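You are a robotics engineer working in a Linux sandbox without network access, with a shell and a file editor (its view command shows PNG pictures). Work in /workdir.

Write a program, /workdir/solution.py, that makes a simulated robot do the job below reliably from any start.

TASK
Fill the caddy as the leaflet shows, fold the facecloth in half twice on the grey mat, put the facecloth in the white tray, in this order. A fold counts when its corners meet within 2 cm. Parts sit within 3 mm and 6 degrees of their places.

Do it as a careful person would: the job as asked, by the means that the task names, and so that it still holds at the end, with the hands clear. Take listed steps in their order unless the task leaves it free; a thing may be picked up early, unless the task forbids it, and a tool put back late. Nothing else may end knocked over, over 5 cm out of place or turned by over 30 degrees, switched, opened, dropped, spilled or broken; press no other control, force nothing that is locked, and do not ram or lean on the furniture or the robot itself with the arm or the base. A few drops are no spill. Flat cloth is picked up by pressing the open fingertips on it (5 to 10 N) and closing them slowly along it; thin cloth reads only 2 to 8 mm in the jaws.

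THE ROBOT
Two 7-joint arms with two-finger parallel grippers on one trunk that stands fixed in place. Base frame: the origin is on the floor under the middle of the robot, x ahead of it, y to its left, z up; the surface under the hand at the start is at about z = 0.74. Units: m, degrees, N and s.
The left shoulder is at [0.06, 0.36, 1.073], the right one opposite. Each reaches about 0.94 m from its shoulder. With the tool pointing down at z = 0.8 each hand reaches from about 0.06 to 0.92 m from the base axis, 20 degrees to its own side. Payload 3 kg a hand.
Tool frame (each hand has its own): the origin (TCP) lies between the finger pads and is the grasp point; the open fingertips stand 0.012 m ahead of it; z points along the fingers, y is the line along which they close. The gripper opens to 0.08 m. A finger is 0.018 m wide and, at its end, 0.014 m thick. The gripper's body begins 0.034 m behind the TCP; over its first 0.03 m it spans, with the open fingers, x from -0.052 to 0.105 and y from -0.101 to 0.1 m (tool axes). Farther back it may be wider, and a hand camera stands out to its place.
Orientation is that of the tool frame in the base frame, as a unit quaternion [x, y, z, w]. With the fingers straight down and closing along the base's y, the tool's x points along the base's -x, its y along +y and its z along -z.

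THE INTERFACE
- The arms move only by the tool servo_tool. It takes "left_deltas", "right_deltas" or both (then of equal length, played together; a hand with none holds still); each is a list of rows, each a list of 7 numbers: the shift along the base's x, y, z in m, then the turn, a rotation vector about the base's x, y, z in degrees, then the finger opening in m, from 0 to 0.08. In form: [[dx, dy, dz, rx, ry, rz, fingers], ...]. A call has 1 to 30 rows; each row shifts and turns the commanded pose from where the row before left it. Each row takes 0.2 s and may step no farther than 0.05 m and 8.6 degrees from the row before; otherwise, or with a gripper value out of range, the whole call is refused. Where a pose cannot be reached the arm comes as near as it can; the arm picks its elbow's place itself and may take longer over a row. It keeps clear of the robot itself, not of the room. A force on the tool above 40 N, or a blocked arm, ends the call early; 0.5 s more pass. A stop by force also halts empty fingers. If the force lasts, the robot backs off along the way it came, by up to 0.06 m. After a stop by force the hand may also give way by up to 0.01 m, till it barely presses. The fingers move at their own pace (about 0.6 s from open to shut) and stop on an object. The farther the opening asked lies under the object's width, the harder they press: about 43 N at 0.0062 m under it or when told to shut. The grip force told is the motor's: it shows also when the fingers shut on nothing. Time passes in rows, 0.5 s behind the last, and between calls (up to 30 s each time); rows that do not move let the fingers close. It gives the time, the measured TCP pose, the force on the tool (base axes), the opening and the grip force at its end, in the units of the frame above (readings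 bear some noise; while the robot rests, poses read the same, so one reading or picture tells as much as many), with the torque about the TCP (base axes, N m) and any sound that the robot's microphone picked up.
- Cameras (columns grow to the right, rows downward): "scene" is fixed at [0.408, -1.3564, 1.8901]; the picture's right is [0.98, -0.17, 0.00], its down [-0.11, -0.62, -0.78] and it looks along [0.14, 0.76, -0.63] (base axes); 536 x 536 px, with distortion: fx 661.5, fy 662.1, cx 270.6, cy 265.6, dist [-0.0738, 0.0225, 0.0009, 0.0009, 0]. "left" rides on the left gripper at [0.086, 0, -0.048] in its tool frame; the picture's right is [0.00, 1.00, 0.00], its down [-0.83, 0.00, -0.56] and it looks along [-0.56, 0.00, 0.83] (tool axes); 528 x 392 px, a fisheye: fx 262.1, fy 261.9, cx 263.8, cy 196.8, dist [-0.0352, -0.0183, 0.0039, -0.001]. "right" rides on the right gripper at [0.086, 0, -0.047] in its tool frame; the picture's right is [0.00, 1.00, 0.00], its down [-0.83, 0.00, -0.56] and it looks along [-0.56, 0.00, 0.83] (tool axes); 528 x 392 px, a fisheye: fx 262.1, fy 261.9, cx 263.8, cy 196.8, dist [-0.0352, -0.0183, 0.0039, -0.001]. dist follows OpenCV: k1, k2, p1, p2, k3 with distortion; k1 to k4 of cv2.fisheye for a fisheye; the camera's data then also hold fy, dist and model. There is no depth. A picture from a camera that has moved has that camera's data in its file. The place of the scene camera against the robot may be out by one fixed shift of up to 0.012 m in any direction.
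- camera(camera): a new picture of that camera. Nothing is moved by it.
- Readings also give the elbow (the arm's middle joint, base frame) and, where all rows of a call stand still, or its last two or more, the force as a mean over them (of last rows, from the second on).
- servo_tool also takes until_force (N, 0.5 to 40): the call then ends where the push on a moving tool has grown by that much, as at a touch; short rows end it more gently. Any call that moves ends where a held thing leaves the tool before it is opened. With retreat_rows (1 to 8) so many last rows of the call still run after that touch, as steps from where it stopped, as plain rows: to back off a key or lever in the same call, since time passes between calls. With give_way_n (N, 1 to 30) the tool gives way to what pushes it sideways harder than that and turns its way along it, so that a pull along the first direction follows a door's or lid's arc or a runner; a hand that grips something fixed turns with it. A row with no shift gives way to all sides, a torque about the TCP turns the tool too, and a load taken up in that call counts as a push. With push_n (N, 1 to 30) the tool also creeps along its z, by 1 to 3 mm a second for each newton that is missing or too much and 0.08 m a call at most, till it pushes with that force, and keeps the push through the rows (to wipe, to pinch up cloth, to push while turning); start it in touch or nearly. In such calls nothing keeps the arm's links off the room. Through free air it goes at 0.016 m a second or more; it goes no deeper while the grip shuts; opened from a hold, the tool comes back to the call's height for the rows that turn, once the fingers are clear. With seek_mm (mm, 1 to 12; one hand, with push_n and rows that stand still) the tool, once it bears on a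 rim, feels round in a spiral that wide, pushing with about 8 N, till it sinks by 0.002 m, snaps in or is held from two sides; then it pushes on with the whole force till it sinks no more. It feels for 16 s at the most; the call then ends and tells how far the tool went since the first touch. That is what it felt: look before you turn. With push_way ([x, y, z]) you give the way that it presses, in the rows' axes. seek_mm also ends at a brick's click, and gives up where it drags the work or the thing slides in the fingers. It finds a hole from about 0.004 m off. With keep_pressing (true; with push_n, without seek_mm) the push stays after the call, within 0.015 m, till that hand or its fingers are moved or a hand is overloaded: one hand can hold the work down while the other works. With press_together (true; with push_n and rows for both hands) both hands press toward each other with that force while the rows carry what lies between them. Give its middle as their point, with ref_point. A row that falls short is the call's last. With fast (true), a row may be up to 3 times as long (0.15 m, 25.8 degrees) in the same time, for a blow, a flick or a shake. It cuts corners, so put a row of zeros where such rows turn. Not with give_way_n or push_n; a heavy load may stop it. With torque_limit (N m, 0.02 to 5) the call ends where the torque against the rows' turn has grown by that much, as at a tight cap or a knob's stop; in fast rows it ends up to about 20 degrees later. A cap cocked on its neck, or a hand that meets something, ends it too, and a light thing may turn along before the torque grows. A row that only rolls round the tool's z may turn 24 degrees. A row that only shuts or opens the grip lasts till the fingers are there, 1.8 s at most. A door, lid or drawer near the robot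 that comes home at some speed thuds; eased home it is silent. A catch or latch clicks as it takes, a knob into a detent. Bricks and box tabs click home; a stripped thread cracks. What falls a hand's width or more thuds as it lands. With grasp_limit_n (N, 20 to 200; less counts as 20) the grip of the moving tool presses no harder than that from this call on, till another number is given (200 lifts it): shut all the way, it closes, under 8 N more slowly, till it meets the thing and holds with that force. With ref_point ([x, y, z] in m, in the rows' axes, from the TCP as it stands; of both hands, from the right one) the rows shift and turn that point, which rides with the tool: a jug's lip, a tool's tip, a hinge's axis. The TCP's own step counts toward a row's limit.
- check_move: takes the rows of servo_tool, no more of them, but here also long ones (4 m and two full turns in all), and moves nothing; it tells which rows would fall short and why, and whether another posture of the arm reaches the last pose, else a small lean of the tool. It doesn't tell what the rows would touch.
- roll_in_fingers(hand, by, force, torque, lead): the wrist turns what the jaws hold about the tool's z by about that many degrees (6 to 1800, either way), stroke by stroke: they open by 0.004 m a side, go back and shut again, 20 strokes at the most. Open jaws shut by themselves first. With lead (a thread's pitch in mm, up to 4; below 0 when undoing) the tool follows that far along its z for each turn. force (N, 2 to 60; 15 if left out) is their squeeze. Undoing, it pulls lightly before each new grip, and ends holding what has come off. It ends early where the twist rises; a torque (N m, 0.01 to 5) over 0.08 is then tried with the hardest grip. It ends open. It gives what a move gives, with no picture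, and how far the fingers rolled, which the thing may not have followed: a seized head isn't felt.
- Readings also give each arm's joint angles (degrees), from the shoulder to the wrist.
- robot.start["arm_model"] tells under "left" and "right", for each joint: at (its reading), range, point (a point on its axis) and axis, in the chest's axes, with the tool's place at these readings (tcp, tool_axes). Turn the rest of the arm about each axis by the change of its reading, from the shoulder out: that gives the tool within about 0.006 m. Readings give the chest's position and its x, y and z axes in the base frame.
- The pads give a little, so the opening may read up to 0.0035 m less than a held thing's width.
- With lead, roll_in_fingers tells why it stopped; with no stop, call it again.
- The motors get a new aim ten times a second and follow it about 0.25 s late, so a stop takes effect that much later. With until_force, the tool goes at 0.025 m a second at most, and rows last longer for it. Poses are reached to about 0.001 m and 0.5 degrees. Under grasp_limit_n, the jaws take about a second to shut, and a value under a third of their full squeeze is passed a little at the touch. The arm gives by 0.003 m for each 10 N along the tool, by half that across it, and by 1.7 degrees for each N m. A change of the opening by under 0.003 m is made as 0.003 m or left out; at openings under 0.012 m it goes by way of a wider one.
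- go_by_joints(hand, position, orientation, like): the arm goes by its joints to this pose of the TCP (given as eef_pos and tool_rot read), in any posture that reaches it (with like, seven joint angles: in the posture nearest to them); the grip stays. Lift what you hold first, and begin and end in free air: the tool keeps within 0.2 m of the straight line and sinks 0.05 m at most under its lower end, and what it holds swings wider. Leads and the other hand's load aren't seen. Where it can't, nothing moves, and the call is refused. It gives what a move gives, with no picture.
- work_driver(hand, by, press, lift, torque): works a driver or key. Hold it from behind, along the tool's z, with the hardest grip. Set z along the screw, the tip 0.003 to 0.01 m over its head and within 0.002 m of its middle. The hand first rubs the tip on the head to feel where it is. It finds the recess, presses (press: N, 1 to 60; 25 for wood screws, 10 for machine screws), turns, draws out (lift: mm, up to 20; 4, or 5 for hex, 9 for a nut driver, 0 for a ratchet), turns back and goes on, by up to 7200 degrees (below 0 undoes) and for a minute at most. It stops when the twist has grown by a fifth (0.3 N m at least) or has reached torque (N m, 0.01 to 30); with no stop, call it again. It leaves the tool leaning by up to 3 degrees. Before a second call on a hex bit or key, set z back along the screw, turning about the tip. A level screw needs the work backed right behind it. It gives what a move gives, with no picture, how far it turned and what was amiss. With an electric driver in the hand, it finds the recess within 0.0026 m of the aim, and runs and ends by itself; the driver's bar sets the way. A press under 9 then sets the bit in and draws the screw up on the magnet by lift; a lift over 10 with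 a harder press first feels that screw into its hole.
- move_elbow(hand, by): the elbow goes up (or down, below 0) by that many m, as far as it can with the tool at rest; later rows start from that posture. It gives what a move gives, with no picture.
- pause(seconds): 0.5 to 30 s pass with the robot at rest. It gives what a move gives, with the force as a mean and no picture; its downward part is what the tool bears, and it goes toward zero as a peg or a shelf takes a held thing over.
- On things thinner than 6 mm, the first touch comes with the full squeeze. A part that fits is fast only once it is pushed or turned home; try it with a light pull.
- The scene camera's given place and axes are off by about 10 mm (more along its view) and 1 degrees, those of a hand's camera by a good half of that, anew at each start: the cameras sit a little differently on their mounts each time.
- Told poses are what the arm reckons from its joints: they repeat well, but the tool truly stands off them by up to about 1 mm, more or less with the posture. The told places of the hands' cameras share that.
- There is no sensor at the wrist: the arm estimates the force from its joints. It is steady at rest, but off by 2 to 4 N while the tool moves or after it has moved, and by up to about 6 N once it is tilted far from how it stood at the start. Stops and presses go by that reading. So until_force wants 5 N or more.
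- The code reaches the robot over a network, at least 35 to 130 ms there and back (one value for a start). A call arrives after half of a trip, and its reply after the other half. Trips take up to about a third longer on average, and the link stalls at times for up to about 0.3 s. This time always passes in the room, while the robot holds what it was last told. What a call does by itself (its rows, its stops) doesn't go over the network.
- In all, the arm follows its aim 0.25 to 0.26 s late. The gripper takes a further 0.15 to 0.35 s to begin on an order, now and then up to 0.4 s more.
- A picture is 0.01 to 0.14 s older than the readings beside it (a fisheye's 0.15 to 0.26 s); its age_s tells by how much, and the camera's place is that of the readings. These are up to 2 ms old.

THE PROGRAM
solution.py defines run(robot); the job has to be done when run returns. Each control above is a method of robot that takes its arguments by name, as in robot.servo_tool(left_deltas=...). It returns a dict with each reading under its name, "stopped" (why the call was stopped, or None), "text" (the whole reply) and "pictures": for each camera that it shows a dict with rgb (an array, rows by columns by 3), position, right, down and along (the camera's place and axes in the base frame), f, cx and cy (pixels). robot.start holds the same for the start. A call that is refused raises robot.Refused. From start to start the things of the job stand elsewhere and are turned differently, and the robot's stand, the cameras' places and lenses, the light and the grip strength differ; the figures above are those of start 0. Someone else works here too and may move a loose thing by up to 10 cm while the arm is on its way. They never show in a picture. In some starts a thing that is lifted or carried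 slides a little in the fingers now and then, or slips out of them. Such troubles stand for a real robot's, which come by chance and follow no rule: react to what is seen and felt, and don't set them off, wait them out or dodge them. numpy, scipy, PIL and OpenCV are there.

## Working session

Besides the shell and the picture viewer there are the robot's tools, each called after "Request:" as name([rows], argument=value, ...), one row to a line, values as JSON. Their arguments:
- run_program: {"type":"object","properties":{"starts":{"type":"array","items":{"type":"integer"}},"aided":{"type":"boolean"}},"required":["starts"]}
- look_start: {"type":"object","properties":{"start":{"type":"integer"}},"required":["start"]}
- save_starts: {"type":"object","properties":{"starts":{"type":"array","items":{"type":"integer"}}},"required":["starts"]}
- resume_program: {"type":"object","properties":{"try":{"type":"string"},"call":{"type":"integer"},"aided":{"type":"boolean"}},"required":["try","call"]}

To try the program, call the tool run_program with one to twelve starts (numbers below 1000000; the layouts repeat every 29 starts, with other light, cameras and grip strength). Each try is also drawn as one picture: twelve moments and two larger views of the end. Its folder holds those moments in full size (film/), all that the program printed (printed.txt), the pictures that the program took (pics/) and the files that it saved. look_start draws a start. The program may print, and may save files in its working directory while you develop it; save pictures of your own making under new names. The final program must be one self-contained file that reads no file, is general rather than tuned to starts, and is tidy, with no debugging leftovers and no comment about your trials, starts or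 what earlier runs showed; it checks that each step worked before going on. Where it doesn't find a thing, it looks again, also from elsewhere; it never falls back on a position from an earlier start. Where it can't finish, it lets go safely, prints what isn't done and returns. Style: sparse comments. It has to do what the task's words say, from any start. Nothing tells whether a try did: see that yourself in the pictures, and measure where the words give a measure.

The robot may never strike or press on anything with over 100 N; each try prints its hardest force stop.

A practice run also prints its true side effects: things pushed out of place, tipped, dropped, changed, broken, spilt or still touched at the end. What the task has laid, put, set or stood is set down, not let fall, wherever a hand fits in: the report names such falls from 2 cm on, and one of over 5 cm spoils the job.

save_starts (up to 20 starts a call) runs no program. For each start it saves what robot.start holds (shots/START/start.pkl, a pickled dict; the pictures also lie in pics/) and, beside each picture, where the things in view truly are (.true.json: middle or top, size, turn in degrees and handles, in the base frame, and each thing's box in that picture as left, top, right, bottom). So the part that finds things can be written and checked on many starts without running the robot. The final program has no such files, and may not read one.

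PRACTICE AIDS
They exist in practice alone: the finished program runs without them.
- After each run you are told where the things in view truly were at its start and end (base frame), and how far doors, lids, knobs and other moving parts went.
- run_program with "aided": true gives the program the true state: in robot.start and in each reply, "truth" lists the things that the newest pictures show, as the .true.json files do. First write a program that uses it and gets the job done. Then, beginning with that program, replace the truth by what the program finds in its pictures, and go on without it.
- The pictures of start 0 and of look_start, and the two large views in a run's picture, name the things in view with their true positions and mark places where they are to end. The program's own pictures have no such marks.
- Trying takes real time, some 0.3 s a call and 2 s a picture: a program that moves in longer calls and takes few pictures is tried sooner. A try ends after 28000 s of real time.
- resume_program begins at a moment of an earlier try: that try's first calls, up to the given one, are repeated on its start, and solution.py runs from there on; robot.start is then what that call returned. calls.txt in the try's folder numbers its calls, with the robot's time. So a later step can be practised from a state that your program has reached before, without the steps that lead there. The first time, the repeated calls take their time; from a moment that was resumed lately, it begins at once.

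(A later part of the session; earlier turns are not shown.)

```bash
cd /workdir && ls && wc -l src/*.py && cat src/60_cloth.py src/90_run.py tail.py mkx2.py mk.sh
```

```text
__pycache__
ba.py
ba2.py
cam.py
col.py
corr0L.npy
crop.py
dev.py
e1.py
e2.py
e3.py
ed.py
last.sh
mk.sh
mkx.py
mkx2.py
mont.py
pics
r1.py
r2.py
runs
sc.py
sd.py
shots
show.py
showm.py
sideview.py
sm.py
sol_keep.py
solution.py
sp.py
src
src_old1
src_old2
src_old3
src_old4
src_old5
start0
sv.py
sv2.py
sv3.py
t.py
t1.py
t10.py
t11.py
t12.py
t13.py
t14.py
t15.py
t16.py
t17.py
t18.py
t19.py
t2.py
t20.py
t21.py
t22.py
t23.py
t24.py
t3.py
t30.py
t31.py
t32.py
t33.py
t34.py
t35.py
t36.py
t37.py
t4.py
t40.py
t41.py
t42.py
t43.py
t44.py
t45.py
t5.py
t6.py
t7.py
t8.py
t9.py
tab.py
tail.py
tr.py
trace.py
tt.sh
tv.py
tv2.py
v
vw.py
x1.py
x10.py
x2.py
x3.py
x4.py
x5.py
x6.py
x7.py
x8.py
x9.py
xb2.py
xbase.py
xc.py
xcloth.py
xkey.py
xo.py
xr.py
xs.py
xs0.py
  148 src/10_shapes.py
  219 src/20_vision.py
  114 src/25_search.py
  122 src/30_arms.py
  103 src/40_plan.py
  184 src/45_bench.py
  259 src/50_caddy.py
   63 src/55_outline.py
  298 src/60_cloth.py
    8 src/90_run.py
 1518 total


# By the number of folds: the size of the cloth's outline and the heights of its corners.
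CLOTH = {0: ((0.284, 0.301), (0.744, 0.744, 0.744, 0.744)),
         1: ((0.148, 0.303), (0.748, 0.746, 0.748, 0.748)),
         2: ((0.15, 0.16), (0.753, 0.755, 0.755, 0.753))}
AHEAD = heading(0)
PRESS = {'push_way': [0, 0, -1]}
V = dict(sy=0.0, bl=-0.003, br=-0.003, il=0.018, ir=0.018, wt=0, slack=0.003, w=0.055, stop=3, uf=10,
         bite=0.036, short=0.046, ddx=0.004, dx=0.04, tw=30, tl=15, zend=0.774, amp=0.1, sw=0,
         over=0.035, cl=80, cy=0.025, g=200, rot=0, ub=0.012, hb=0.03, hz=0.01, z0=0.785, l1=45, l0=30, ro=0.04, sf=8)


def level(yaw, lean):
    """The right hand pointing along a bearing, its fingers one above the other."""
    return leaning(attitude(yaw + 90), -heading(yaw), lean)


class Folder:
    """Folds the facecloth and lays it in the tray."""

    def __init__(self, bench):
        self.bench, self.arms = bench, bench.arms
        self.centre, self.folds = bench.mat.p[:2], 0

    def outline(self):
        """Look down on the cloth, from more sides if need be, and tell from its size how often it is folded."""
        views = []
        for yaw in (0, 60, -60, 0):
            height, back = (0.93, 0.01) if self.folds and len(views) != 1 else (1.0, 0.066)
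            views.append(self.bench.view_from('right', at(self.centre - heading(yaw) * back, height), yaw))
            rough = rough_patch(views, self.centre, 0.747)
            if not rough:
                continue
            self.centre = rough.middle
            self.folds = min(CLOTH, key=lambda folds: abs(np.log(rough.size.prod() / np.prod(CLOTH[folds][0]))))
            patch, count = traced_patch(rough, views, CLOTH[self.folds][1])
            if count == 4:
                trace('outline', self.folds, np.round(patch.corners * 1000, 1).tolist(), patch.size * 1000, patch.yaw)
                truth_cloth(self.folds)
                return patch
        raise Trouble('the facecloth was not found')

    def look_again(self, patch, hands):
        """The outline as the hands see it from close by; raises if the cloth has been moved."""
        near, count = traced_patch(patch, [self.arms.look(hand) for hand in hands], CLOTH[self.folds][1])
        trace('near', count, np.round((near.corners - patch.corners) * 1000, 1).tolist())
        if not any(0 < shift < 0.012 for shift in np.linalg.norm(near.corners - patch.corners, axis=1)):
            raise Trouble('the facecloth has moved')
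        return near

    def hover(self, poses, opening):
        arms = self.arms
        arms.travel({hand: [(at(arms.aim[hand][0], max(arms.aim[hand][0][2], CRUISE)), None, None),
                            (at(p, CRUISE), q, opening), (p, None, None)] for hand, (p, q) in poses.items()},
                    rest=2, grasp_limit_n=200)

    def press(self, places, force):
        """Set the open fingertips on the cloth."""
        self.arms.travel({hand: [(p + 0.02 * UP, None, None)] for hand, p in places.items()})
        self.arms.travel({hand: [(p, None, None)] for hand, p in places.items()}, step=0.01)
        self.arms.move(dict.fromkeys(places, [(None, None, None)] * 6), push_n=force, **PRESS)

    def pinch(self, places, force):
        """Press on the cloth and gather it between the fingers."""
        self.press(places, force)
        closing = [(None, None, opening) for opening in np.linspace(self.arms.asked['right'], 0, 11)[1:]]
        self.arms.move(dict.fromkeys(places, closing), rest=3, push_n=force, **PRESS)
        self.arms.move(dict.fromkeys(places, [(None, None, 0)]), rest=2)

    def unpinch(self, hands, width):
        """Spread the gathered cloth flat again and lift the hands off it."""
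        arms = self.arms
        arms.move(dict.fromkeys(hands, [(None, None, 0)] * 4), push_n=V['uf'], **PRESS)
        opening = [(None, None, opening) for opening in np.linspace(0.025, width + 0.004, 9)]
        arms.move(dict.fromkeys(hands, opening), rest=3, push_n=V['uf'], **PRESS)
        arms.move({hand: [(arms.aim[hand][0] + 0.07 * UP, None, None)] for hand in hands}, step=0.015)

    def holds(self, hands, least):
        trace('holds', [self.arms.opening(hand) for hand in hands])
        return all(self.arms.opening(hand) > least for hand in hands)

    def is_crowded(self, patch):
        """Whether the sides of the flat cloth are too near other things, or too far off, for both hands."""
        others = self.bench.others()
        sides = np.vstack([np.linspace(*patch.corners[pair], 20) for pair in ([0, 3], [1, 2])])
        hands = [attitude(patch.yaw + 90 * SIDE[hand]).apply(hand_points(0.055))
                 + at(patch.ends[hand] - SIDE[hand] * 0.018 * patch.left, 0.755) for hand in HANDS]
        return (gap(np.c_[sides, np.full(len(sides), 0.745)], others).min() < 0.005
                or gap(np.vstack(hands), others).min() < 0.012
                or min(spare_reach(hand, at(patch.ends[hand], 0.755), attitude()) for hand in HANDS) < 0.01)

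    def drag(self, hand, start, end, yaw, turn, opening):
        """Press the fingertips on the flat cloth and draw it along."""
        self.hover({hand: (at(start, 0.85), attitude(yaw))}, opening)
        self.press({hand: at(start, 0.766)}, 8)
        self.arms.go(hand, at(end, self.arms.aim[hand][0][2]), attitude(yaw + turn), step=0.005, push_n=8, **PRESS)
        self.arms.shift(hand, 0.07 * UP, step=0.015)

    def arrange(self, patch):
        """Give the flat cloth room, or draw a ruck out of one of its sides; gives whether there was any need."""
        if self.is_crowded(patch):
            self.centre = self.bench.mat.p[:2] + (0, -0.005)
            self.drag('right', patch.middle, self.centre, patch.yaw, -patch.yaw, 0.07)
            return True
        for hand, corner, side in zip(HANDS, patch.corners, patch.sides[::2]):
            missing = CLOTH[0][0][0] - side
            if missing > 0.005:
                start = corner + 0.045 * patch.ahead - 0.025 * SIDE[hand] * patch.left
                self.bench.park('right' if hand == 'left' else 'left')
                self.drag(hand, start, start - (missing + 0.004) * patch.ahead, patch.yaw + 90 * SIDE[hand], 0, 0.02)
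                return True
        return False

    def first_fold(self, patch):
        """Lift the cloth by the middles of its sides, so that it hangs in two, and lay it down away from the robot."""
        arms, mat = self.arms, self.bench.mat

        def grips(patch):
            return {hand: patch.ends[hand] - SIDE[hand] * V['i' + hand[0]] * patch.left + V['b' + hand[0]] * patch.ahead
                    for hand in HANDS}

        for hand in HANDS[::-1]:
            p = grips(patch)[hand] + 0.04 * SIDE[hand] * patch.left
            self.hover({hand: (at(p, 0.9), attitude(patch.yaw + 90 * SIDE[hand] + V['wt']))}, V['w'])
        self.hover({hand: (at(p, 0.82), None) for hand, p in grips(patch).items()}, V['w'])
        places = grips(self.look_again(patch, HANDS))
        self.pinch({hand: at(p, 0.766) for hand, p in places.items()}, 9)
        if not self.holds(HANDS, 0.002):
            self.unpinch(HANDS, 0.055)
            raise Trouble('the facecloth was missed')
        arms.travel({hand: [(at(p - SIDE[hand] * V['slack'] * patch.left, 0.9), None, None)] for hand, p in places.items()},
                    step=0.012)
        half = np.linalg.norm(places['left'] - places['right']) / 2 - V['slack']

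        def laying(hand, share):
            p = mat.p[:2] + (-0.005 - 0.137 * share, V['sy'] + SIDE[hand] * half)
            return at(p, 0.772 + 0.1195 * share), attitude(90 * SIDE[hand] + V['wt']), None

        arms.travel({hand: [laying(hand, 1)] for hand in HANDS}, step=0.015, rest=3)
        peek(self, 'right', 'hang', 0)
        arms.travel({hand: [laying(hand, share) for share in np.linspace(1, 0, 9)[1:]] for hand in HANDS},
                    step=0.012, rest=2)
        arms.move(dict.fromkeys(HANDS, [(None, None, 0.035)]), rest=2)
        arms.move({hand: [(arms.aim[hand][0] + (0.02, 0, 0.06), None, None)] for hand in HANDS}, step=0.015)
        self.centre, self.folds = mat.p[:2] + (-0.045, 0.0), 1

    def slide(self, patch, start, end, turn):
        """Press the fingertips on the folded cloth, slide it along and look at it again."""
        arms = self.arms
        self.hover({'right': (at(start, 0.85), attitude(patch.yaw))}, 0.07)
        self.press({'right': at(start, 0.766 + 0.0075 * self.folds)}, V['sf'])
        arms.go('right', at(end, arms.aim['right'][0][2]), attitude(patch.yaw + turn), step=0.005, push_n=V['sf'], **PRESS)
        arms.shift('right', 0.07 * UP, step=0.015)
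        self.centre = end + spin(turn).apply(at(patch.middle - start, 0))[:2]
        return self.outline()

    def clamp(self, p, yaw, lean):
        """Take what overhangs the table's edge by its faces."""
        arms, q = self.arms, level(yaw, lean)
        before = p - 0.045 * at(heading(yaw), 0)
        arms.travel({'right': [(at(p, 0.95), level(yaw, 0), 0.08), (at(before, 0.9), q, None), (before, None, None)]})
        peek(self, 'right', 'pre', 0)
        arms.travel({'right': [(p, None, None)]}, step=0.015)
        arms.move({'right': [(None, None, opening) for opening in np.linspace(0.07, 0.02, 6)]}, rest=1)
        arms.move({'right': [(None, None, 0)]}, rest=4, grasp_limit_n=V['g'])
        peek(self, 'right', 'clamp', 0)

    def scoop(self, hand, patch, place, q, openings):
        """Set one finger on the cloth and the other beyond its edge, and close so that the first stays in place."""
        arms, start = self.arms, place(openings[0])
        self.hover({hand: (start + 0.08 * UP, q)}, openings[0])
        self.look_again(patch, [hand])
        arms.travel({hand: [(start + 0.03 * UP, None, None)]})
        arms.go(hand, start, step=0.006, rest=2)
        arms.move({hand: [(place(now), None, then) for now, then in zip([*openings, 0], [*openings[1:], 0, 0])]}, rest=3)
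        arms.go(hand, opening=0, rest=1)
        peek(self, hand, 'clamp', patch.yaw)

    def second_fold(self, patch):
        """Take the right end by its edge and turn it over onto the left end."""
        arms, right, bite = self.arms, -patch.left, V['bite']
        edge = patch.ends['right'] - V['dx'] * patch.ahead
        end = patch.ends['left'] + V['short'] * right - (V['dx'] + V['ddx']) * patch.ahead
        openings = np.arange(bite + 0.006, 0.011, -0.004)

        def scooping(opening):
            half = max(opening, 0.008) / 2
            return at(edge + right * (half + 0.0025 - bite), 0.75 + 0.122 * half)

        def turning_over(angle, pitch):
            start = scooping(0)[:2]
            z = 0.758 + (V['zend'] - 0.758) * angle / np.pi + V['amp'] * np.sin(angle)
            lean = 7 - (7 + V['tl']) * np.clip((angle - 0.17) / 2.27, 0, 1)
            twist = V['tw'] * np.sin(np.pi * np.clip((angle - 0.26) / 2.88, 0, 1))
            q = leaning(attitude(patch.yaw + twist, pitch), right, lean)
            return at(start + (end - start) * (1 - np.cos(angle)) / 2 + V['sw'] * np.sin(angle) * patch.ahead, z), q, None

        pitch = next((pitch for pitch in range(0, 16, 3) if spare_reach('right', *turning_over(np.pi, pitch)[:2]) > 0.005), 15)
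        arc = [turning_over(angle, pitch) for angle in np.radians([5, *range(15, 151, 15), 162, 172, 180])]
        self.scoop('right', patch, scooping, arc[0][1], openings)
        arms.move({'right': arc[:2]}, step=0.02, rest=1)
        if not self.holds(['right'], 0.004):
            arms.move({'right': [arc[0], (None, None, 0.045)]}, step=0.01, rest=3)
            raise Trouble('the end of the facecloth was missed')
        arms.travel({'right': arc[2:]}, step=0.02, rest=2)
        peek(self, 'right', 'over', patch.yaw)
        arms.go('right', opening=0.035, rest=3)
        arms.shift('right', at(-0.03 * right, 0.04), step=0.012)
        self.centre, self.folds = patch.middle - 0.075 * right, 2

    def into_tray(self, patch):
        """Slide the cloth part way over the table's edge, take all layers by their faces and lay it in the tray."""
        arms, bench, tray = self.arms, self.bench, self.bench.tray
        bench.track_tray([bench.view_from('right', at(tray.p + (-0.06, 0.03, 0), 0.95))])
        brink, turn = bench.mat.p[0] - 0.185, V['rot'] - patch.yaw
        turned = spin(turn).apply(np.c_[patch.corners - patch.middle, np.zeros(4)])[:, :2]
        jut = turned[0, 0] if V['rot'] else turned[:2, 0].mean()
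        patch = self.slide(patch, patch.middle, np.array([brink - V['over'] - jut, patch.middle[1]]), turn)
        corner = patch.corners[np.argmax(patch.corners @ heading(135 + V['rot']))]
        grip = np.array([brink - 0.016, corner[1] - (0 if V['rot'] else 0.075 - V['cy']), 0.75])
        self.clamp(grip, 0, V['cl'])
        if not self.holds(['right'], 0.006):
            raise Trouble('not all layers of the facecloth were caught')
        best = bearing(tray.p - shoulder('right'))
        yaw = best + wrap(tray.yaw - patch.yaw - best, 90)
        along, length = heading(yaw), patch.corners[:, 0].max() - grip[0]
        flat = tray.p + spin(yaw).apply(at(grip[:2] - patch.middle, 0))

        def laying(share):
            z = V['z0'] + (0.754 + length + V['hz'] - V['z0']) * share
            lean = max(lean for lean in range(V['l0'], V['l1'] + 1) if lean == V['l0'] or z + 0.034 * heading(lean)[0] - 0.102 * heading(lean)[1] > 0.772)
            p, q = at(flat[:2] + along * (V['ub'] + (length - V['hb'] - V['ub']) * share), z), level(yaw, lean)
            return p - at(heading(best), 0) * max(0, 0.005 - spare_reach('right', p, q)), q, None

        top, q, _ = laying(1)
        high = top[2] + 0.055
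        arms.travel({'right': [(grip + (0.02, 0, 0.06), None, None), (at(grip + (0.08, 0, 0), high), level(0, 0), None)]}, step=0.012, rest=2)
        peek(self, 'right', 'hung', 0)
        trace('joints', arms.state['right_joint angles'])
        snap(self)
        arms.travel({'right': [(at(tray.p[:2] - 0.06 * heading(best), high), level(yaw, 10), None), (at(top, high), q, None)]}, step=0.02, rest=3)
        snap(self)
        self.centre = tray.p[:2]
        arms.travel({'right': [laying(share) for share in np.linspace(1, 0.5, 5)]}, step=0.01)
        peek(self, 'right', 'half', yaw)
        trace('joints', arms.state['right_joint angles'])
        snap(self)
        arms.travel({'right': [laying(share) for share in np.linspace(0.5, 0, 5)[1:]]}, step=0.01, rest=1)
        peek(self, 'right', 'laid', yaw)
        snap(self)
        arms.move({'right': [(None, None, opening) for opening in np.linspace(0.02, V['ro'], 4)]}, rest=2)
        arms.shift('right', -0.06 * arms.aim['right'][1].apply(UP), step=0.01)
        arms.go('right', at(arms.aim['right'][0], 0.93), level(yaw, 0))

    def let_go(self):
        """Lay down what the hands still hold, in the tray or on the mat."""
        arms, bench = self.arms, self.bench
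        holding = [hand for hand in HANDS if arms.asked[hand] == 0]
        for hand in holding:
            p = arms.aim[hand][0]
            if np.linalg.norm((p - bench.tray.p)[:2]) > 0.06 and abs(p - bench.mat.p)[:2].max() > 0.17:
                arms.move({hand: [(at(p, 0.96), None, None), (at(bench.mat.p, 0.96), attitude(), None)]}, step=0.02)
        if holding:
            arms.move({hand: [(at(arms.aim[hand][0], 0.77), None, None)] for hand in holding}, step=0.005, until_force=7)
            arms.move(dict.fromkeys(holding, [(None, None, 0.05)]), rest=3)

    def is_in_tray(self):
        tray = self.bench.tray
        if np.linalg.norm(self.centre - tray.p[:2]) > 0.05:
            return False
        views = [self.bench.view_from('right', at(tray.p[:2] - 0.02 * heading(yaw), 0.93), yaw) for yaw in (0, 50)]
        patch = rough_patch(views, tray.p, 0.755)
        self.bench.track_tray(views)
        trace('outline', 2, np.round(patch.corners * 1000, 1).tolist(), patch.size * 1000, patch.yaw, 'IN', (patch.middle - tray.p[:2]) * 1000, tray.yaw)
        truth_cloth(2)
        return bool(patch) and np.linalg.norm(patch.middle - tray.p[:2]) < 0.03

    def fold_and_stow(self):
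        bench = self.bench
        for attempt in range(V.get('n', 12)):
            bench.park('left')
            if self.arms.is_twisted('right'):
                bench.park('right')
            if self.is_in_tray():
                return
            patch = self.outline()
            if self.folds >= V['stop']: return
            if abs(patch.sides - np.tile(CLOTH[self.folds][0], 2)).max() > 0.03:
                raise Trouble('the facecloth does not lie neatly')
            try:
                if self.folds or attempt > 4 or not self.arrange(patch):
                    (self.first_fold, self.second_fold, self.into_tray)[self.folds](patch)
            except Trouble as trouble:
                trace('TROUBLE', trouble)
                if V.get('quit'): return
                self.let_go()
        raise Trouble('the facecloth could not be taken')


def run(robot):
    bench = Bench(Arms(robot))
    bench.survey()
    Filler(bench).fill()
    Folder(bench).fold_and_stow()
    bench.park('right')


import pickle, inspect, traceback
np.set_printoptions(precision=1,suppress=True,linewidth=200)
_LOG=[]; _T=[0.0]; _B=[None]
def trace(*a):
    with open('out.txt','a') as f: print(f'{_T[0]:.1f}',*[round(float(x),3) if isinstance(x,(float,np.floating)) else x for x in a],file=f)
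class _Spy:
    def __init__(s,r): s.r=r; s.start=r.start; s.st=r.start; s.n=0
    def __getattr__(s,name):
        def call(**k):
            a=getattr(s.r,name)(**k); s.n+=1; st=[f.function for f in inspect.stack(0)[1:8]]
            who=next((f for f in st if f not in('look','move','go','travel','shift','view_from','views_round','<listcomp>','<dictcomp>')),'')
            if name=='camera':
                b=_B[0]; fr=[f.frame.f_locals for f in inspect.stack(0)[1:8]]; th=next((f['thing'].name for f in fr if isinstance(f.get('thing'),Thing)),'')
                _LOG.append(dict(tag=who,thing=th,n=s.n,cam=k['camera'],pic=a['pictures'][k['camera']],st={u:v for u,v in s.st.items() if u not in('pictures','truth')},truth=a.get('truth'),
                   eye={h:(e.error,e.table) for h,e in b.arms.eyes.items()},things={n:(t.p,t.q.as_quat()) for n,t in b.things.items() if n in b.found},hold=None))
                with open('log.pkl','ab') as f: pickle.dump(_LOG[-1],f)
                trace('  pic',len(_LOG)-1,'call',s.n,who,th)
            elif 'time' in a:
                s.st=a; _T[0]=a['time']
                if name!='servo_tool' or a['stopped'] and 'until_force' not in k or 'push_n' in k:
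                    trace('  call',s.n,who,*[f"{h[0]} {a[h+'_eef_pos']} F{a[h+'_contact_force']} op{a[h+'_opening']} g{a[h+'_grip_force']}" for h in HANDS if h+'_deltas' in k],(a['stopped'] or '')[:60])
            return a
        return call
_init=Bench.__init__
def _i(s,*a): _B[0]=s; _init(s,*a)
Bench.__init__=_i
_run=run
def run(robot):
    try: _run(_Spy(robot))
    except Exception: trace(traceback.format_exc()); print(traceback.format_exc()[-90:])
# usage: mk({start: overrides}) ; the start is recognised by the order of tray place and a hash-free key (scene picture mean)
import os,pickle,numpy as np
from tab import truth as truth0
HOOK='''

def truth_cloth(tag):
    t=[t for t in _LOG[-1]['truth'] or [] if t['name']=='facecloth']
    if not t: return
    t=t[0]; c=np.array(t['own_corners'])[:,:2]
    trace('##',tag,np.round(c*1000).astype(int).tolist(),'top',t['top_z'],t['lies_open'])
def snap(F):
    if V.get('snap'): F.arms.robot.r.camera(camera='scene')
def peek(F,hand,tag,yaw,look=True):
    if look: F.arms.look(hand)
    t=[t for t in _LOG[-1]['truth'] or [] if t['name']=='facecloth']
    if not t: return
    t=t[0]; c=np.array(t['own_corners']); p,q=F.arms.pose(hand)
    trace('%%',tag,F.folds,np.round(spin(-yaw).apply(c-p)*1000).astype(int).tolist(),round(F.arms.opening(hand)*1000,1),F.arms.state[hand+'_grip_force'],F.arms.state[hand+'_contact_force'][2],len(_LOG)-1)
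'''
def mk(variants, full=False, base=dict(sy=-0.02), extra=''):
    """variants: {layout: [dicts]} or list; picked by the try's folder name if it can be seen"""
    src=HOOK+'''
TAB=%r
_run0=run
def run(robot):
    V.update(%r)
    t=[t for t in robot.start.get('truth') or [] if t['name']=='tray']
    v=min(TAB.items(),key=lambda kv:np.hypot(*np.subtract(kv[0],t[0]['top'][:2])))[1] if t and TAB else {}
    V.update(v); trace('VAR',str(v).replace(' ','').replace("'",''))
    if not %r: Filler.fill=lambda s: None
    _run0(robot)
'''%({tuple(truth0(s%29)['tray']['top'][:2]):v for s,v in variants.items()},base,full)+extra
    open('xc.py','w').write(src); os.system('./mk.sh xc.py')
#!/bin/sh
cd /workdir; cat src/*.py "$@" tail.py > solution.py; python3 -m py_compile solution.py
```

```bash
cd /workdir && cat src/30_arms.py src/45_bench.py src/55_outline.py
```

```text
class Trouble(Exception):
    """A step that didn't work."""


def attitude(yaw=0.0, pitch=0.0):
    """Fingers down and closing along y, then leaning away from the camera's side and turned about the vertical."""
    return Rot.from_euler('ZY', [yaw, -pitch], degrees=True) * Rot.from_quat([0, 1, 0, 0])


def leaning(q, towards, degrees):
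    """The attitude q with the wrist moved over towards a level direction."""
    return Rot.from_rotvec(np.radians(degrees) * np.array([-towards[1], towards[0], 0])) * q


def shoulder(hand):
    return np.array([0.06, 0.36 * SIDE[hand], 1.073])


def spare_reach(hand, p, q):
    fingers = q.apply(UP)
    wrist = p - 0.207 * fingers - shoulder(hand)
    along = (wrist * fingers).sum(-1)
    across = np.sqrt(np.maximum((wrist ** 2).sum(-1) - along ** 2, 0))
    return 0.708 - np.hypot(along, across - 0.088)


def yaw_of(hand, q):
    """The turn of a hand about the vertical, within the range of its wrist."""
    middle = -40 * SIDE[hand]
    return wrap(bearing(q.apply([0, 1, 0])) - 90 - middle) + middle


def turning(hand, start, end, least=1):
    """The number of steps of a turn that stays within the wrist's range, and the attitudes on its way."""
    rolled = max(abs(q.apply([0, 1, 0])[2]) for q in (start, end)) > 0.5
    turn = 0 if rolled or (end * start.inv()).magnitude() < 0.15 else yaw_of(hand, end) - yaw_of(hand, start)
    lean = (spin(-turn) * end * start.inv()).as_rotvec()
    angle = np.hypot(turn, np.degrees(np.linalg.norm(lean))) + 0.1 * abs(turn) * np.linalg.norm(lean)
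    count = max(least, int(np.ceil(angle / 7.5 - 1e-6)))
    return count, [spin(turn * t) * Rot.from_rotvec(lean * t) * start for t in np.linspace(0, 1, count + 1)]


class Arms:
    """Moves both hands through absolute poses and takes their pictures."""

    def __init__(self, robot):
        self.robot = robot
        self.state = robot.start
        self.aim = {hand: self.pose(hand) for hand in HANDS}
        self.asked = {hand: 0.08 for hand in HANDS}
        self.eyes = {hand: Eye() for hand in HANDS}

    def pose(self, hand):
        return np.array(self.state[hand + '_eef_pos']), Rot.from_quat(self.state[hand + '_tool_rot'])

    def opening(self, hand):
        return self.state[hand + '_opening']

    def look(self, hand):
        picture = self.robot.camera(camera=hand)['pictures'][hand]
        return View(picture, self.eyes[hand], self.pose(hand), self.opening(hand))

    def rows(self, paths, step, rest):
        rows = {hand: [] for hand in paths}
        for leg in zip(*paths.values()):
            starts, count = dict(self.aim), 1
            for hand, (p, q, opening) in zip(paths, leg):
                p0, q0 = starts[hand]
                self.aim[hand] = p, q = p0 if p is None else np.array(p, float), q0 if q is None else q
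                count = max(count, int(np.ceil(np.linalg.norm(p - p0) / step - 1e-6)), turning(hand, q0, q)[0])
                if opening is not None:
                    self.asked[hand] = float(np.clip(opening, 0, 0.08))
            for hand in paths:
                (p0, q0), (p, q) = starts[hand], self.aim[hand]
                way = turning(hand, q0, q, count)[1]
                rows[hand] += [[*((p - p0) / count), *(b * a.inv()).as_rotvec(degrees=True), self.asked[hand]]
                               for a, b in zip(way, way[1:])]
        return {hand: rows[hand] + [[0] * 6 + [self.asked[hand]]] * rest for hand in paths}

    def move(self, paths, step=0.04, rest=0, **options):
        """Follow waypoints (position, attitude, opening; None keeps it). Gives why it ended early, or None."""
        rows, halted = self.rows(paths, step, rest), False
        for i in range(0, len(rows[next(iter(paths))]), 30):
            self.state = self.robot.servo_tool(**{hand + '_deltas': rows[hand][i:i + 30] for hand in paths}, **options)
            halted = 'out of reach' in self.state['text']
            if halted or self.state['stopped']:
                break
        why, pushing = self.state['stopped'], 'push_n' in options
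        for hand in paths:
            p, q = self.pose(hand)
            off, turned = np.linalg.norm(p - self.aim[hand][0]), (q * self.aim[hand][1].inv()).magnitude()
            free = np.linalg.norm(self.state[hand + '_contact_force']) < 5
            if not pushing and (off > (0.008 if halted else 0.02) or turned > 0.07):
                trace('short', hand, (p - self.aim[hand][0]) * 1000, np.degrees(turned), why, self.state[hand + '_joint angles'])
                why = why or 'the arm fell short'
            if why or halted or pushing or (free and off > 0.0015):
                self.aim[hand] = (p, q)
        return why

    def go(self, hand, p=None, q=None, opening=None, **options):
        return self.move({hand: [(p, q, opening)]}, **options)

    def travel(self, paths, **options):
        why = self.move(paths, **options)
        if why:
            raise Trouble(why)

    def is_twisted(self, hand):
        """Whether the shoulder has swung round towards the end of its range."""
        first, second = self.state[hand + '_joint angles'][:2]
        return abs(first) > 100 or second < -30

    def untwist(self, hand, p, q):
        trace('UNTWIST', hand, self.state[hand + '_joint angles'])
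        self.state = self.robot.go_by_joints(hand=hand, position=p.tolist(), orientation=q.as_quat().tolist(),
                                             like=[0, 10, 0, 115, 0, 55, 0])
        self.aim[hand] = self.pose(hand)

    def shift(self, hand, by, **options):
        return self.go(hand, self.aim[hand][0] + by, **options)


CRUISE = 0.885
PLY = 0.005


class Bench:
    """What stands on the table, and how it is found."""

    def __init__(self, arms):
        self.arms = arms
        self.things = {name: Thing(name) for name in SHAPES}
        self.caddy, self.mat, self.tray = (self.things[name] for name in ('caddy', 'mat', 'tray'))
        self.found, self.seated = set(), []

    def others(self, *names):
        return [self.things[name] for name in self.things if name in self.found - {'mat', *names}]

    def back_edge(self):
        """How far ahead the table is known to be free of the leaflet."""
        return max(self.caddy.points()[:, 0].max(), self.mat.p[0] + 0.17) + 0.015

    def park(self, hand):
        arms = self.arms
        p, aside = arms.aim[hand][0], np.array([0.63, 0.5 * SIDE[hand], 1.0])
        if np.linalg.norm(p - aside) > 0.01:
            arms.move({hand: [(at(p, max(p[2], 0.93)), None, None), (aside, attitude(), 0.08)]})
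        if arms.is_twisted(hand):
            arms.untwist(hand, aside, attitude())

    def view_from(self, hand, p, yaw=0, opening=0.08):
        """A picture from a pose, or from as near to it as the arm reaches."""
        p, q, now = np.array(p, float), attitude(yaw), self.arms.aim[hand][0]
        p[0] = min(p[0], self.back_edge() - 0.04) if 'caddy' in self.found else p[0]
        p -= unit(at(p - shoulder(hand), 0)) * max(0, 0.005 - spare_reach(hand, p, q))
        self.arms.move({hand: [(at(now, max(now[2], CRUISE)), None, None), (at(p, max(p[2], CRUISE)), q, opening),
                               (p, None, None)]}, rest=1)
        return self.arms.look(hand)

    def views_round(self, hand, centre, height, opening=0.08):
        return [self.view_from(hand, at(centre[:2] - heading(yaw) * 0.3 * (height - 0.8), height), yaw, opening)
                for yaw in (60, 0, -60)]

    def locate(self, thing, views, centre, reach, least=0.55):
        """Look for a thing that stands near a point; gives whether it was found."""
        others, step = self.others(thing.name), 0.006 if thing.radius < 0.1 else 0.012
        places = grid(np.subtract(centre[:2], reach), np.add(centre[:2], reach), step)
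        places[:, 2] = TABLE + PLY * (thing.radius < 0.1) * self.over_cloth(places)
        places = places[(gap(places + 0.004 * UP, others) > 0.006) & (places[:, 0] > self.mat.p[0] - 0.185)]
        result = standing(thing, views, places, step, others)
        if result.support > least:
            thing.take_pose(result)
            self.found.add(thing.name)
        return result.support > least

    def over_cloth(self, places):
        return (abs(places - self.mat.p)[..., :2] < 0.135).all(-1)

    def survey(self):
        """Find everything, from other places too if the first pictures lack the mat, the tray or the caddy."""
        for look, wanted in ((self.survey_right, {'mat', 'tray'}), (self.survey_left, {'caddy'})):
            for offset in np.array([(0, 0, 0), (0.03, -0.08, 0.03), (-0.03, 0.08, -0.03)]):
                if not wanted <= self.found:
                    look(offset)
            if not wanted <= self.found:
                raise Trouble(f'the {min(wanted - self.found)} was not found')
            self.park('right')

    def survey_right(self, offset):
        views = [self.view_from('right', p + offset, yaw) for p, yaw in
                 (((0.6, -0.22, 1.02), 0), ((0.68, -0.33, 0.98), 65), ((0.62, -0.02, 1.0), -55))]
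        places = grid((0.6, -0.32), (0.86, 0.2), 0.014)
        search(self.mat, views, places, 0.014, [0])
        views += [self.view_from('right', at(self.mat.p + by, 0.91), yaw) for by, yaw in
                  (((-0.06, -0.1, 0), -25), ((-0.03, -0.16, 0), 60))]
        calibrate(self.arms.eyes['right'], views, self.mat, places, [0], [0])
        if self.mat.support > 0.3:
            self.found.add('mat')
            self.locate(self.tray, views, self.mat.p + (0.08, -0.4, 0), 0.18, 0.4)
            self.locate(self.things['lid'], views, (0.7, -0.33), (0.22, 0.38))

    def survey_left(self, offset):
        views = [self.view_from('left', p + offset, yaw) for p, yaw in
                 (((0.68, 0.5, 1.0), -65), ((0.58, 0.34, 1.02), 0), ((0.68, 0.24, 1.0), 65))]
        places = grid((0.58, 0.0), (0.95, 0.62), 0.014)
        search(self.caddy, views, places, 0.014)
        views += [self.view_from('left', at(self.caddy.p + (-0.03, -0.01 * side, 0), 0.89), 65 * side)
                  for side in (1, 0, -1)]
        calibrate(self.arms.eyes['left'], views, self.caddy, places, None, [0, 180])
        if self.caddy.support > 0.6:
            self.found.add('caddy')
            for name in ('bottle', 'block', 'bowl', 'dropper', 'brush', 'tub', 'jar'):
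                self.locate(self.things[name], views[:3], (0.7, 0.35), (0.2, 0.4))

    def track_caddy(self, views):
        """Fit the caddy where it was, or else search round there; what is in it goes along."""
        caddy, others = self.caddy.copy(), self.others('caddy')
        if fit(caddy, views, ON_TABLE, (6, 3, 2), others) < 0.5:
            places = grid(self.caddy.p - 0.13, self.caddy.p + 0.13, 0.012)
            yaws = self.caddy.yaw + np.arange(-45, 46, 15)
            caddy = standing(caddy, views, places, 0.012, self.others('caddy', *self.seated), yaws)
        if caddy.support < 0.5:
            return False
        self.caddy.take_pose(caddy)
        for name in self.seated:
            self.things[name].take_pose(seat_of(name, caddy))
        return True

    def track_tray(self, views):
        """Fit the tray where it was, or else search round there, leaving aside what the cloth hides."""
        for view in views:
            view.known_clear = view.clear * (cv2.dilate(view.share['cloth'], np.ones((7, 7))) < 0.5)
        tray = self.tray.copy()
        if fit(tray, views, ON_TABLE, (8, 5, 3, 2)) > 0.5:
            self.tray.take_pose(tray)
        else:
            self.locate(self.tray, views, self.tray.p, 0.13, 0.4)

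    def is_there(self, thing, view):
        """Fit a standing thing near where it is thought to be; gives whether it is there."""
        fits = [thing.copy(), thing.copy()]
        for guess, reaches in zip(fits, ((3, 3, 2), (10, 5, 3, 2))):
            fit(guess, [view], ON_TABLE, reaches, self.others(thing.name))
        guess = max(fits, key=lambda result: result.support)
        trace('there', thing.name, fits[0].support, fits[1].support, (guess.p - thing.p) * 1000)
        if guess.support < 0.45 or likeness(guess, [view], guess.p[None], guess.q)[0] < 0.2:
            return False
        thing.take_pose(guess)
        return True

    def is_seated(self, thing, views):
        """Whether the pictures show a thing upright and all the way down in its place in the caddy."""
        seat, others = seat_of(thing.name, self.caddy), self.others(thing.name)
        fits = [Thing(thing.name, seat.p + rise * UP, seat.q, seat.sunk - rise) for rise in (0, seat.sunk)]
        for guess in fits:
            fit(guess, views, (0.002, 0.002, 0.003, 4, 6, 3), (4, 3, 2), others, axes=seat.q)
        seen = max(fits, key=lambda guess: guess.support + 0.05 * (guess is fits[0]))
        off = np.linalg.norm(seen.middle - seat.middle)
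        trace('seen', thing.name, seen.support, fits[1].support, off * 1000, seen.tilt)
        if seen.support < 0.55 or off > 0.004 or seen.tilt > (10 if thing.name == 'brush' else 4.5):
            return False
        thing.take_pose(seat)
        self.found.add(thing.name)
        return True

    def neighbours_moved(self, view, target):
        """Find anew the loose things near the target that are plainly no longer where they were."""
        moved = False
        for thing in self.others(target.name, 'caddy', 'tray', *self.seated):
            was = thing.p
            if np.linalg.norm(was - target.p) < 0.2 and thing.tilt < 1 and view.shows(thing, self.others(thing.name)):
                if likeness(thing, [view], was[None], thing.q)[0] < 0.1 and self.locate(thing, [view], was, 0.12, 0.7):
                    trace('neighbour', thing.name, (thing.p - was) * 1000)
                    moved |= np.linalg.norm(thing.p - was) > 0.008
        return moved

    def find(self, hand, thing):
        """Look from several sides for a thing, however it stands or lies, first near where it last was."""
        self.found.discard(thing.name)
        known = thing.p[0] > 0.3
        centre = thing.middle if known else np.array([0.66, 0.33 * SIDE[hand], TABLE])
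        for reach, height in ((0.13, 0.9), (0.3, 1.0)) if known else ((0.35, 1.0),):
            views = self.views_round(hand, centre, height)
            if hand == 'left' and self.track_caddy(views) and thing.sunk and self.is_seated(thing, views):
                return
            if self.locate(thing, views, centre, reach, 0.75):
                return
            others = self.others(thing.name)
            on_table, seat = Thing(thing.name), seat_of(thing.name, self.caddy)
            self.locate(on_table, views, centre, reach)
            self.found.discard(thing.name)
            on_caddy = standing(thing, views, self.caddy.world(grid((-0.115, -0.065), (0.12, 0.07), 0.006, 0.024)),
                                0.006, others)
            guesses = [Thing(thing.name, seat.p + share * seat.sunk * UP, seat.q) for share in (0.5, 1)]
            anyhow = fallen(thing, views, centre, reach, others, guesses)
            thing.take_pose(max(on_table, on_caddy, anyhow, key=lambda found: found.support - 0.06 * (found is anyhow)))
            trace('find', thing.name, on_table.support, on_caddy.support, anyhow.support, anyhow.middle * 1000, anyhow.tilt)
            if thing.support > 0.55:
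                if thing.name == 'block' and thing.tilt > 90:
                    thing.place(thing.middle, thing.q * Rot.from_euler('x', np.pi))
                self.found.add(thing.name)
                return
        thing.take_pose(Thing(thing.name, centre))
        raise Trouble(f'the {thing.name} was not found')


class Patch:
    """The outline of the cloth from above: its corners near left, near right, far right and far left."""

    def __init__(self, corners):
        self.corners = np.array(corners, float)
        near_left, near_right, far_right, far_left = self.corners
        self.middle = self.corners.mean(0)
        self.ends = {'left': (near_left + far_left) / 2, 'right': (near_right + far_right) / 2}
        ahead, across = (far_left + far_right - near_left - near_right) / 2, self.ends['left'] - self.ends['right']
        self.size = np.linalg.norm([ahead, across], axis=1)
        self.yaw = bearing(ahead + across[::-1] * [1, -1])
        self.ahead, self.left = heading(self.yaw), heading(self.yaw + 90)
        self.sides = np.linalg.norm(self.corners - np.roll(self.corners, 1, axis=0), axis=1)


def cloth_seen(view, points, z):
    """For points on a level: how surely a view shows cloth there, and whether it shows them at all."""
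    uv = view.project(np.concatenate([points, np.full(points.shape[:-1] + (1,), z)], -1))
    return sample(view.share['cloth'] + view.share['violet'], uv), sample(view.clear, uv, cv2.INTER_NEAREST) > 0


def rough_patch(views, centre, z):
    """The box round the largest stretch of cloth near a point, or None."""
    steps = np.arange(-0.32, 0.32, 0.004)
    points = np.stack(np.meshgrid(steps, steps), -1) + centre[:2]
    shares, seen = np.array([cloth_seen(view, points, z) for view in views]).swapaxes(0, 1)
    mask = ((shares * seen).sum(0) > 0.5 * seen.sum(0)).astype(np.uint8)
    count, labels, stats, _ = cv2.connectedComponentsWithStats(cv2.morphologyEx(mask, cv2.MORPH_OPEN, np.ones((5, 5))))
    if count < 2 or stats[1:, -1].max() < 500:
        return None
    middle, size, turn = cv2.minAreaRect(points[labels == 1 + stats[1:, -1].argmax()].astype(np.float32))
    corners = cv2.boxPoints((middle, size, turn))
    return Patch(corners[np.argsort((bearing((corners - middle).T) - 90) % 360)])


def corner_seen(view, guess, outward, z):
    """The tip of the cloth's outline near a point, or None if the view doesn't show one there."""
    steps = np.arange(-0.022, 0.022, 0.0005)
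    for _ in range(3):
        points = np.stack(np.meshgrid(steps, steps), -1) + guess
        share, seen = cloth_seen(view, points, z)
        cloth = points[cv2.morphologyEx((share > 0.5).astype(np.uint8), cv2.MORPH_OPEN, np.ones((3, 3))) > 0]
        if len(cloth) < 250:
            guess = guess - 0.015 * outward
            continue
        guess, before = cloth[np.argsort(cloth @ outward)[-200:]].mean(0) + 0.0035 * outward, guess
        if np.linalg.norm(guess - before) < 0.008:
            return guess if seen.mean() > 0.95 else None
    return None


def traced_patch(patch, views, heights):
    """The outline with each corner where the nearest of the views shows it, and how many corners were seen."""
    corners, count = patch.corners.copy(), 0
    for k, (guess, z) in enumerate(zip(patch.corners, heights)):
        for view in sorted(views, key=lambda view: np.linalg.norm(view.tool[0][:2] - guess)):
            tip = corner_seen(view, guess, heading(patch.yaw + 135 + 90 * k), z)
            if tip is not None:
                corners[k], count = tip, count + 1
                break
    return Patch(corners), count
```

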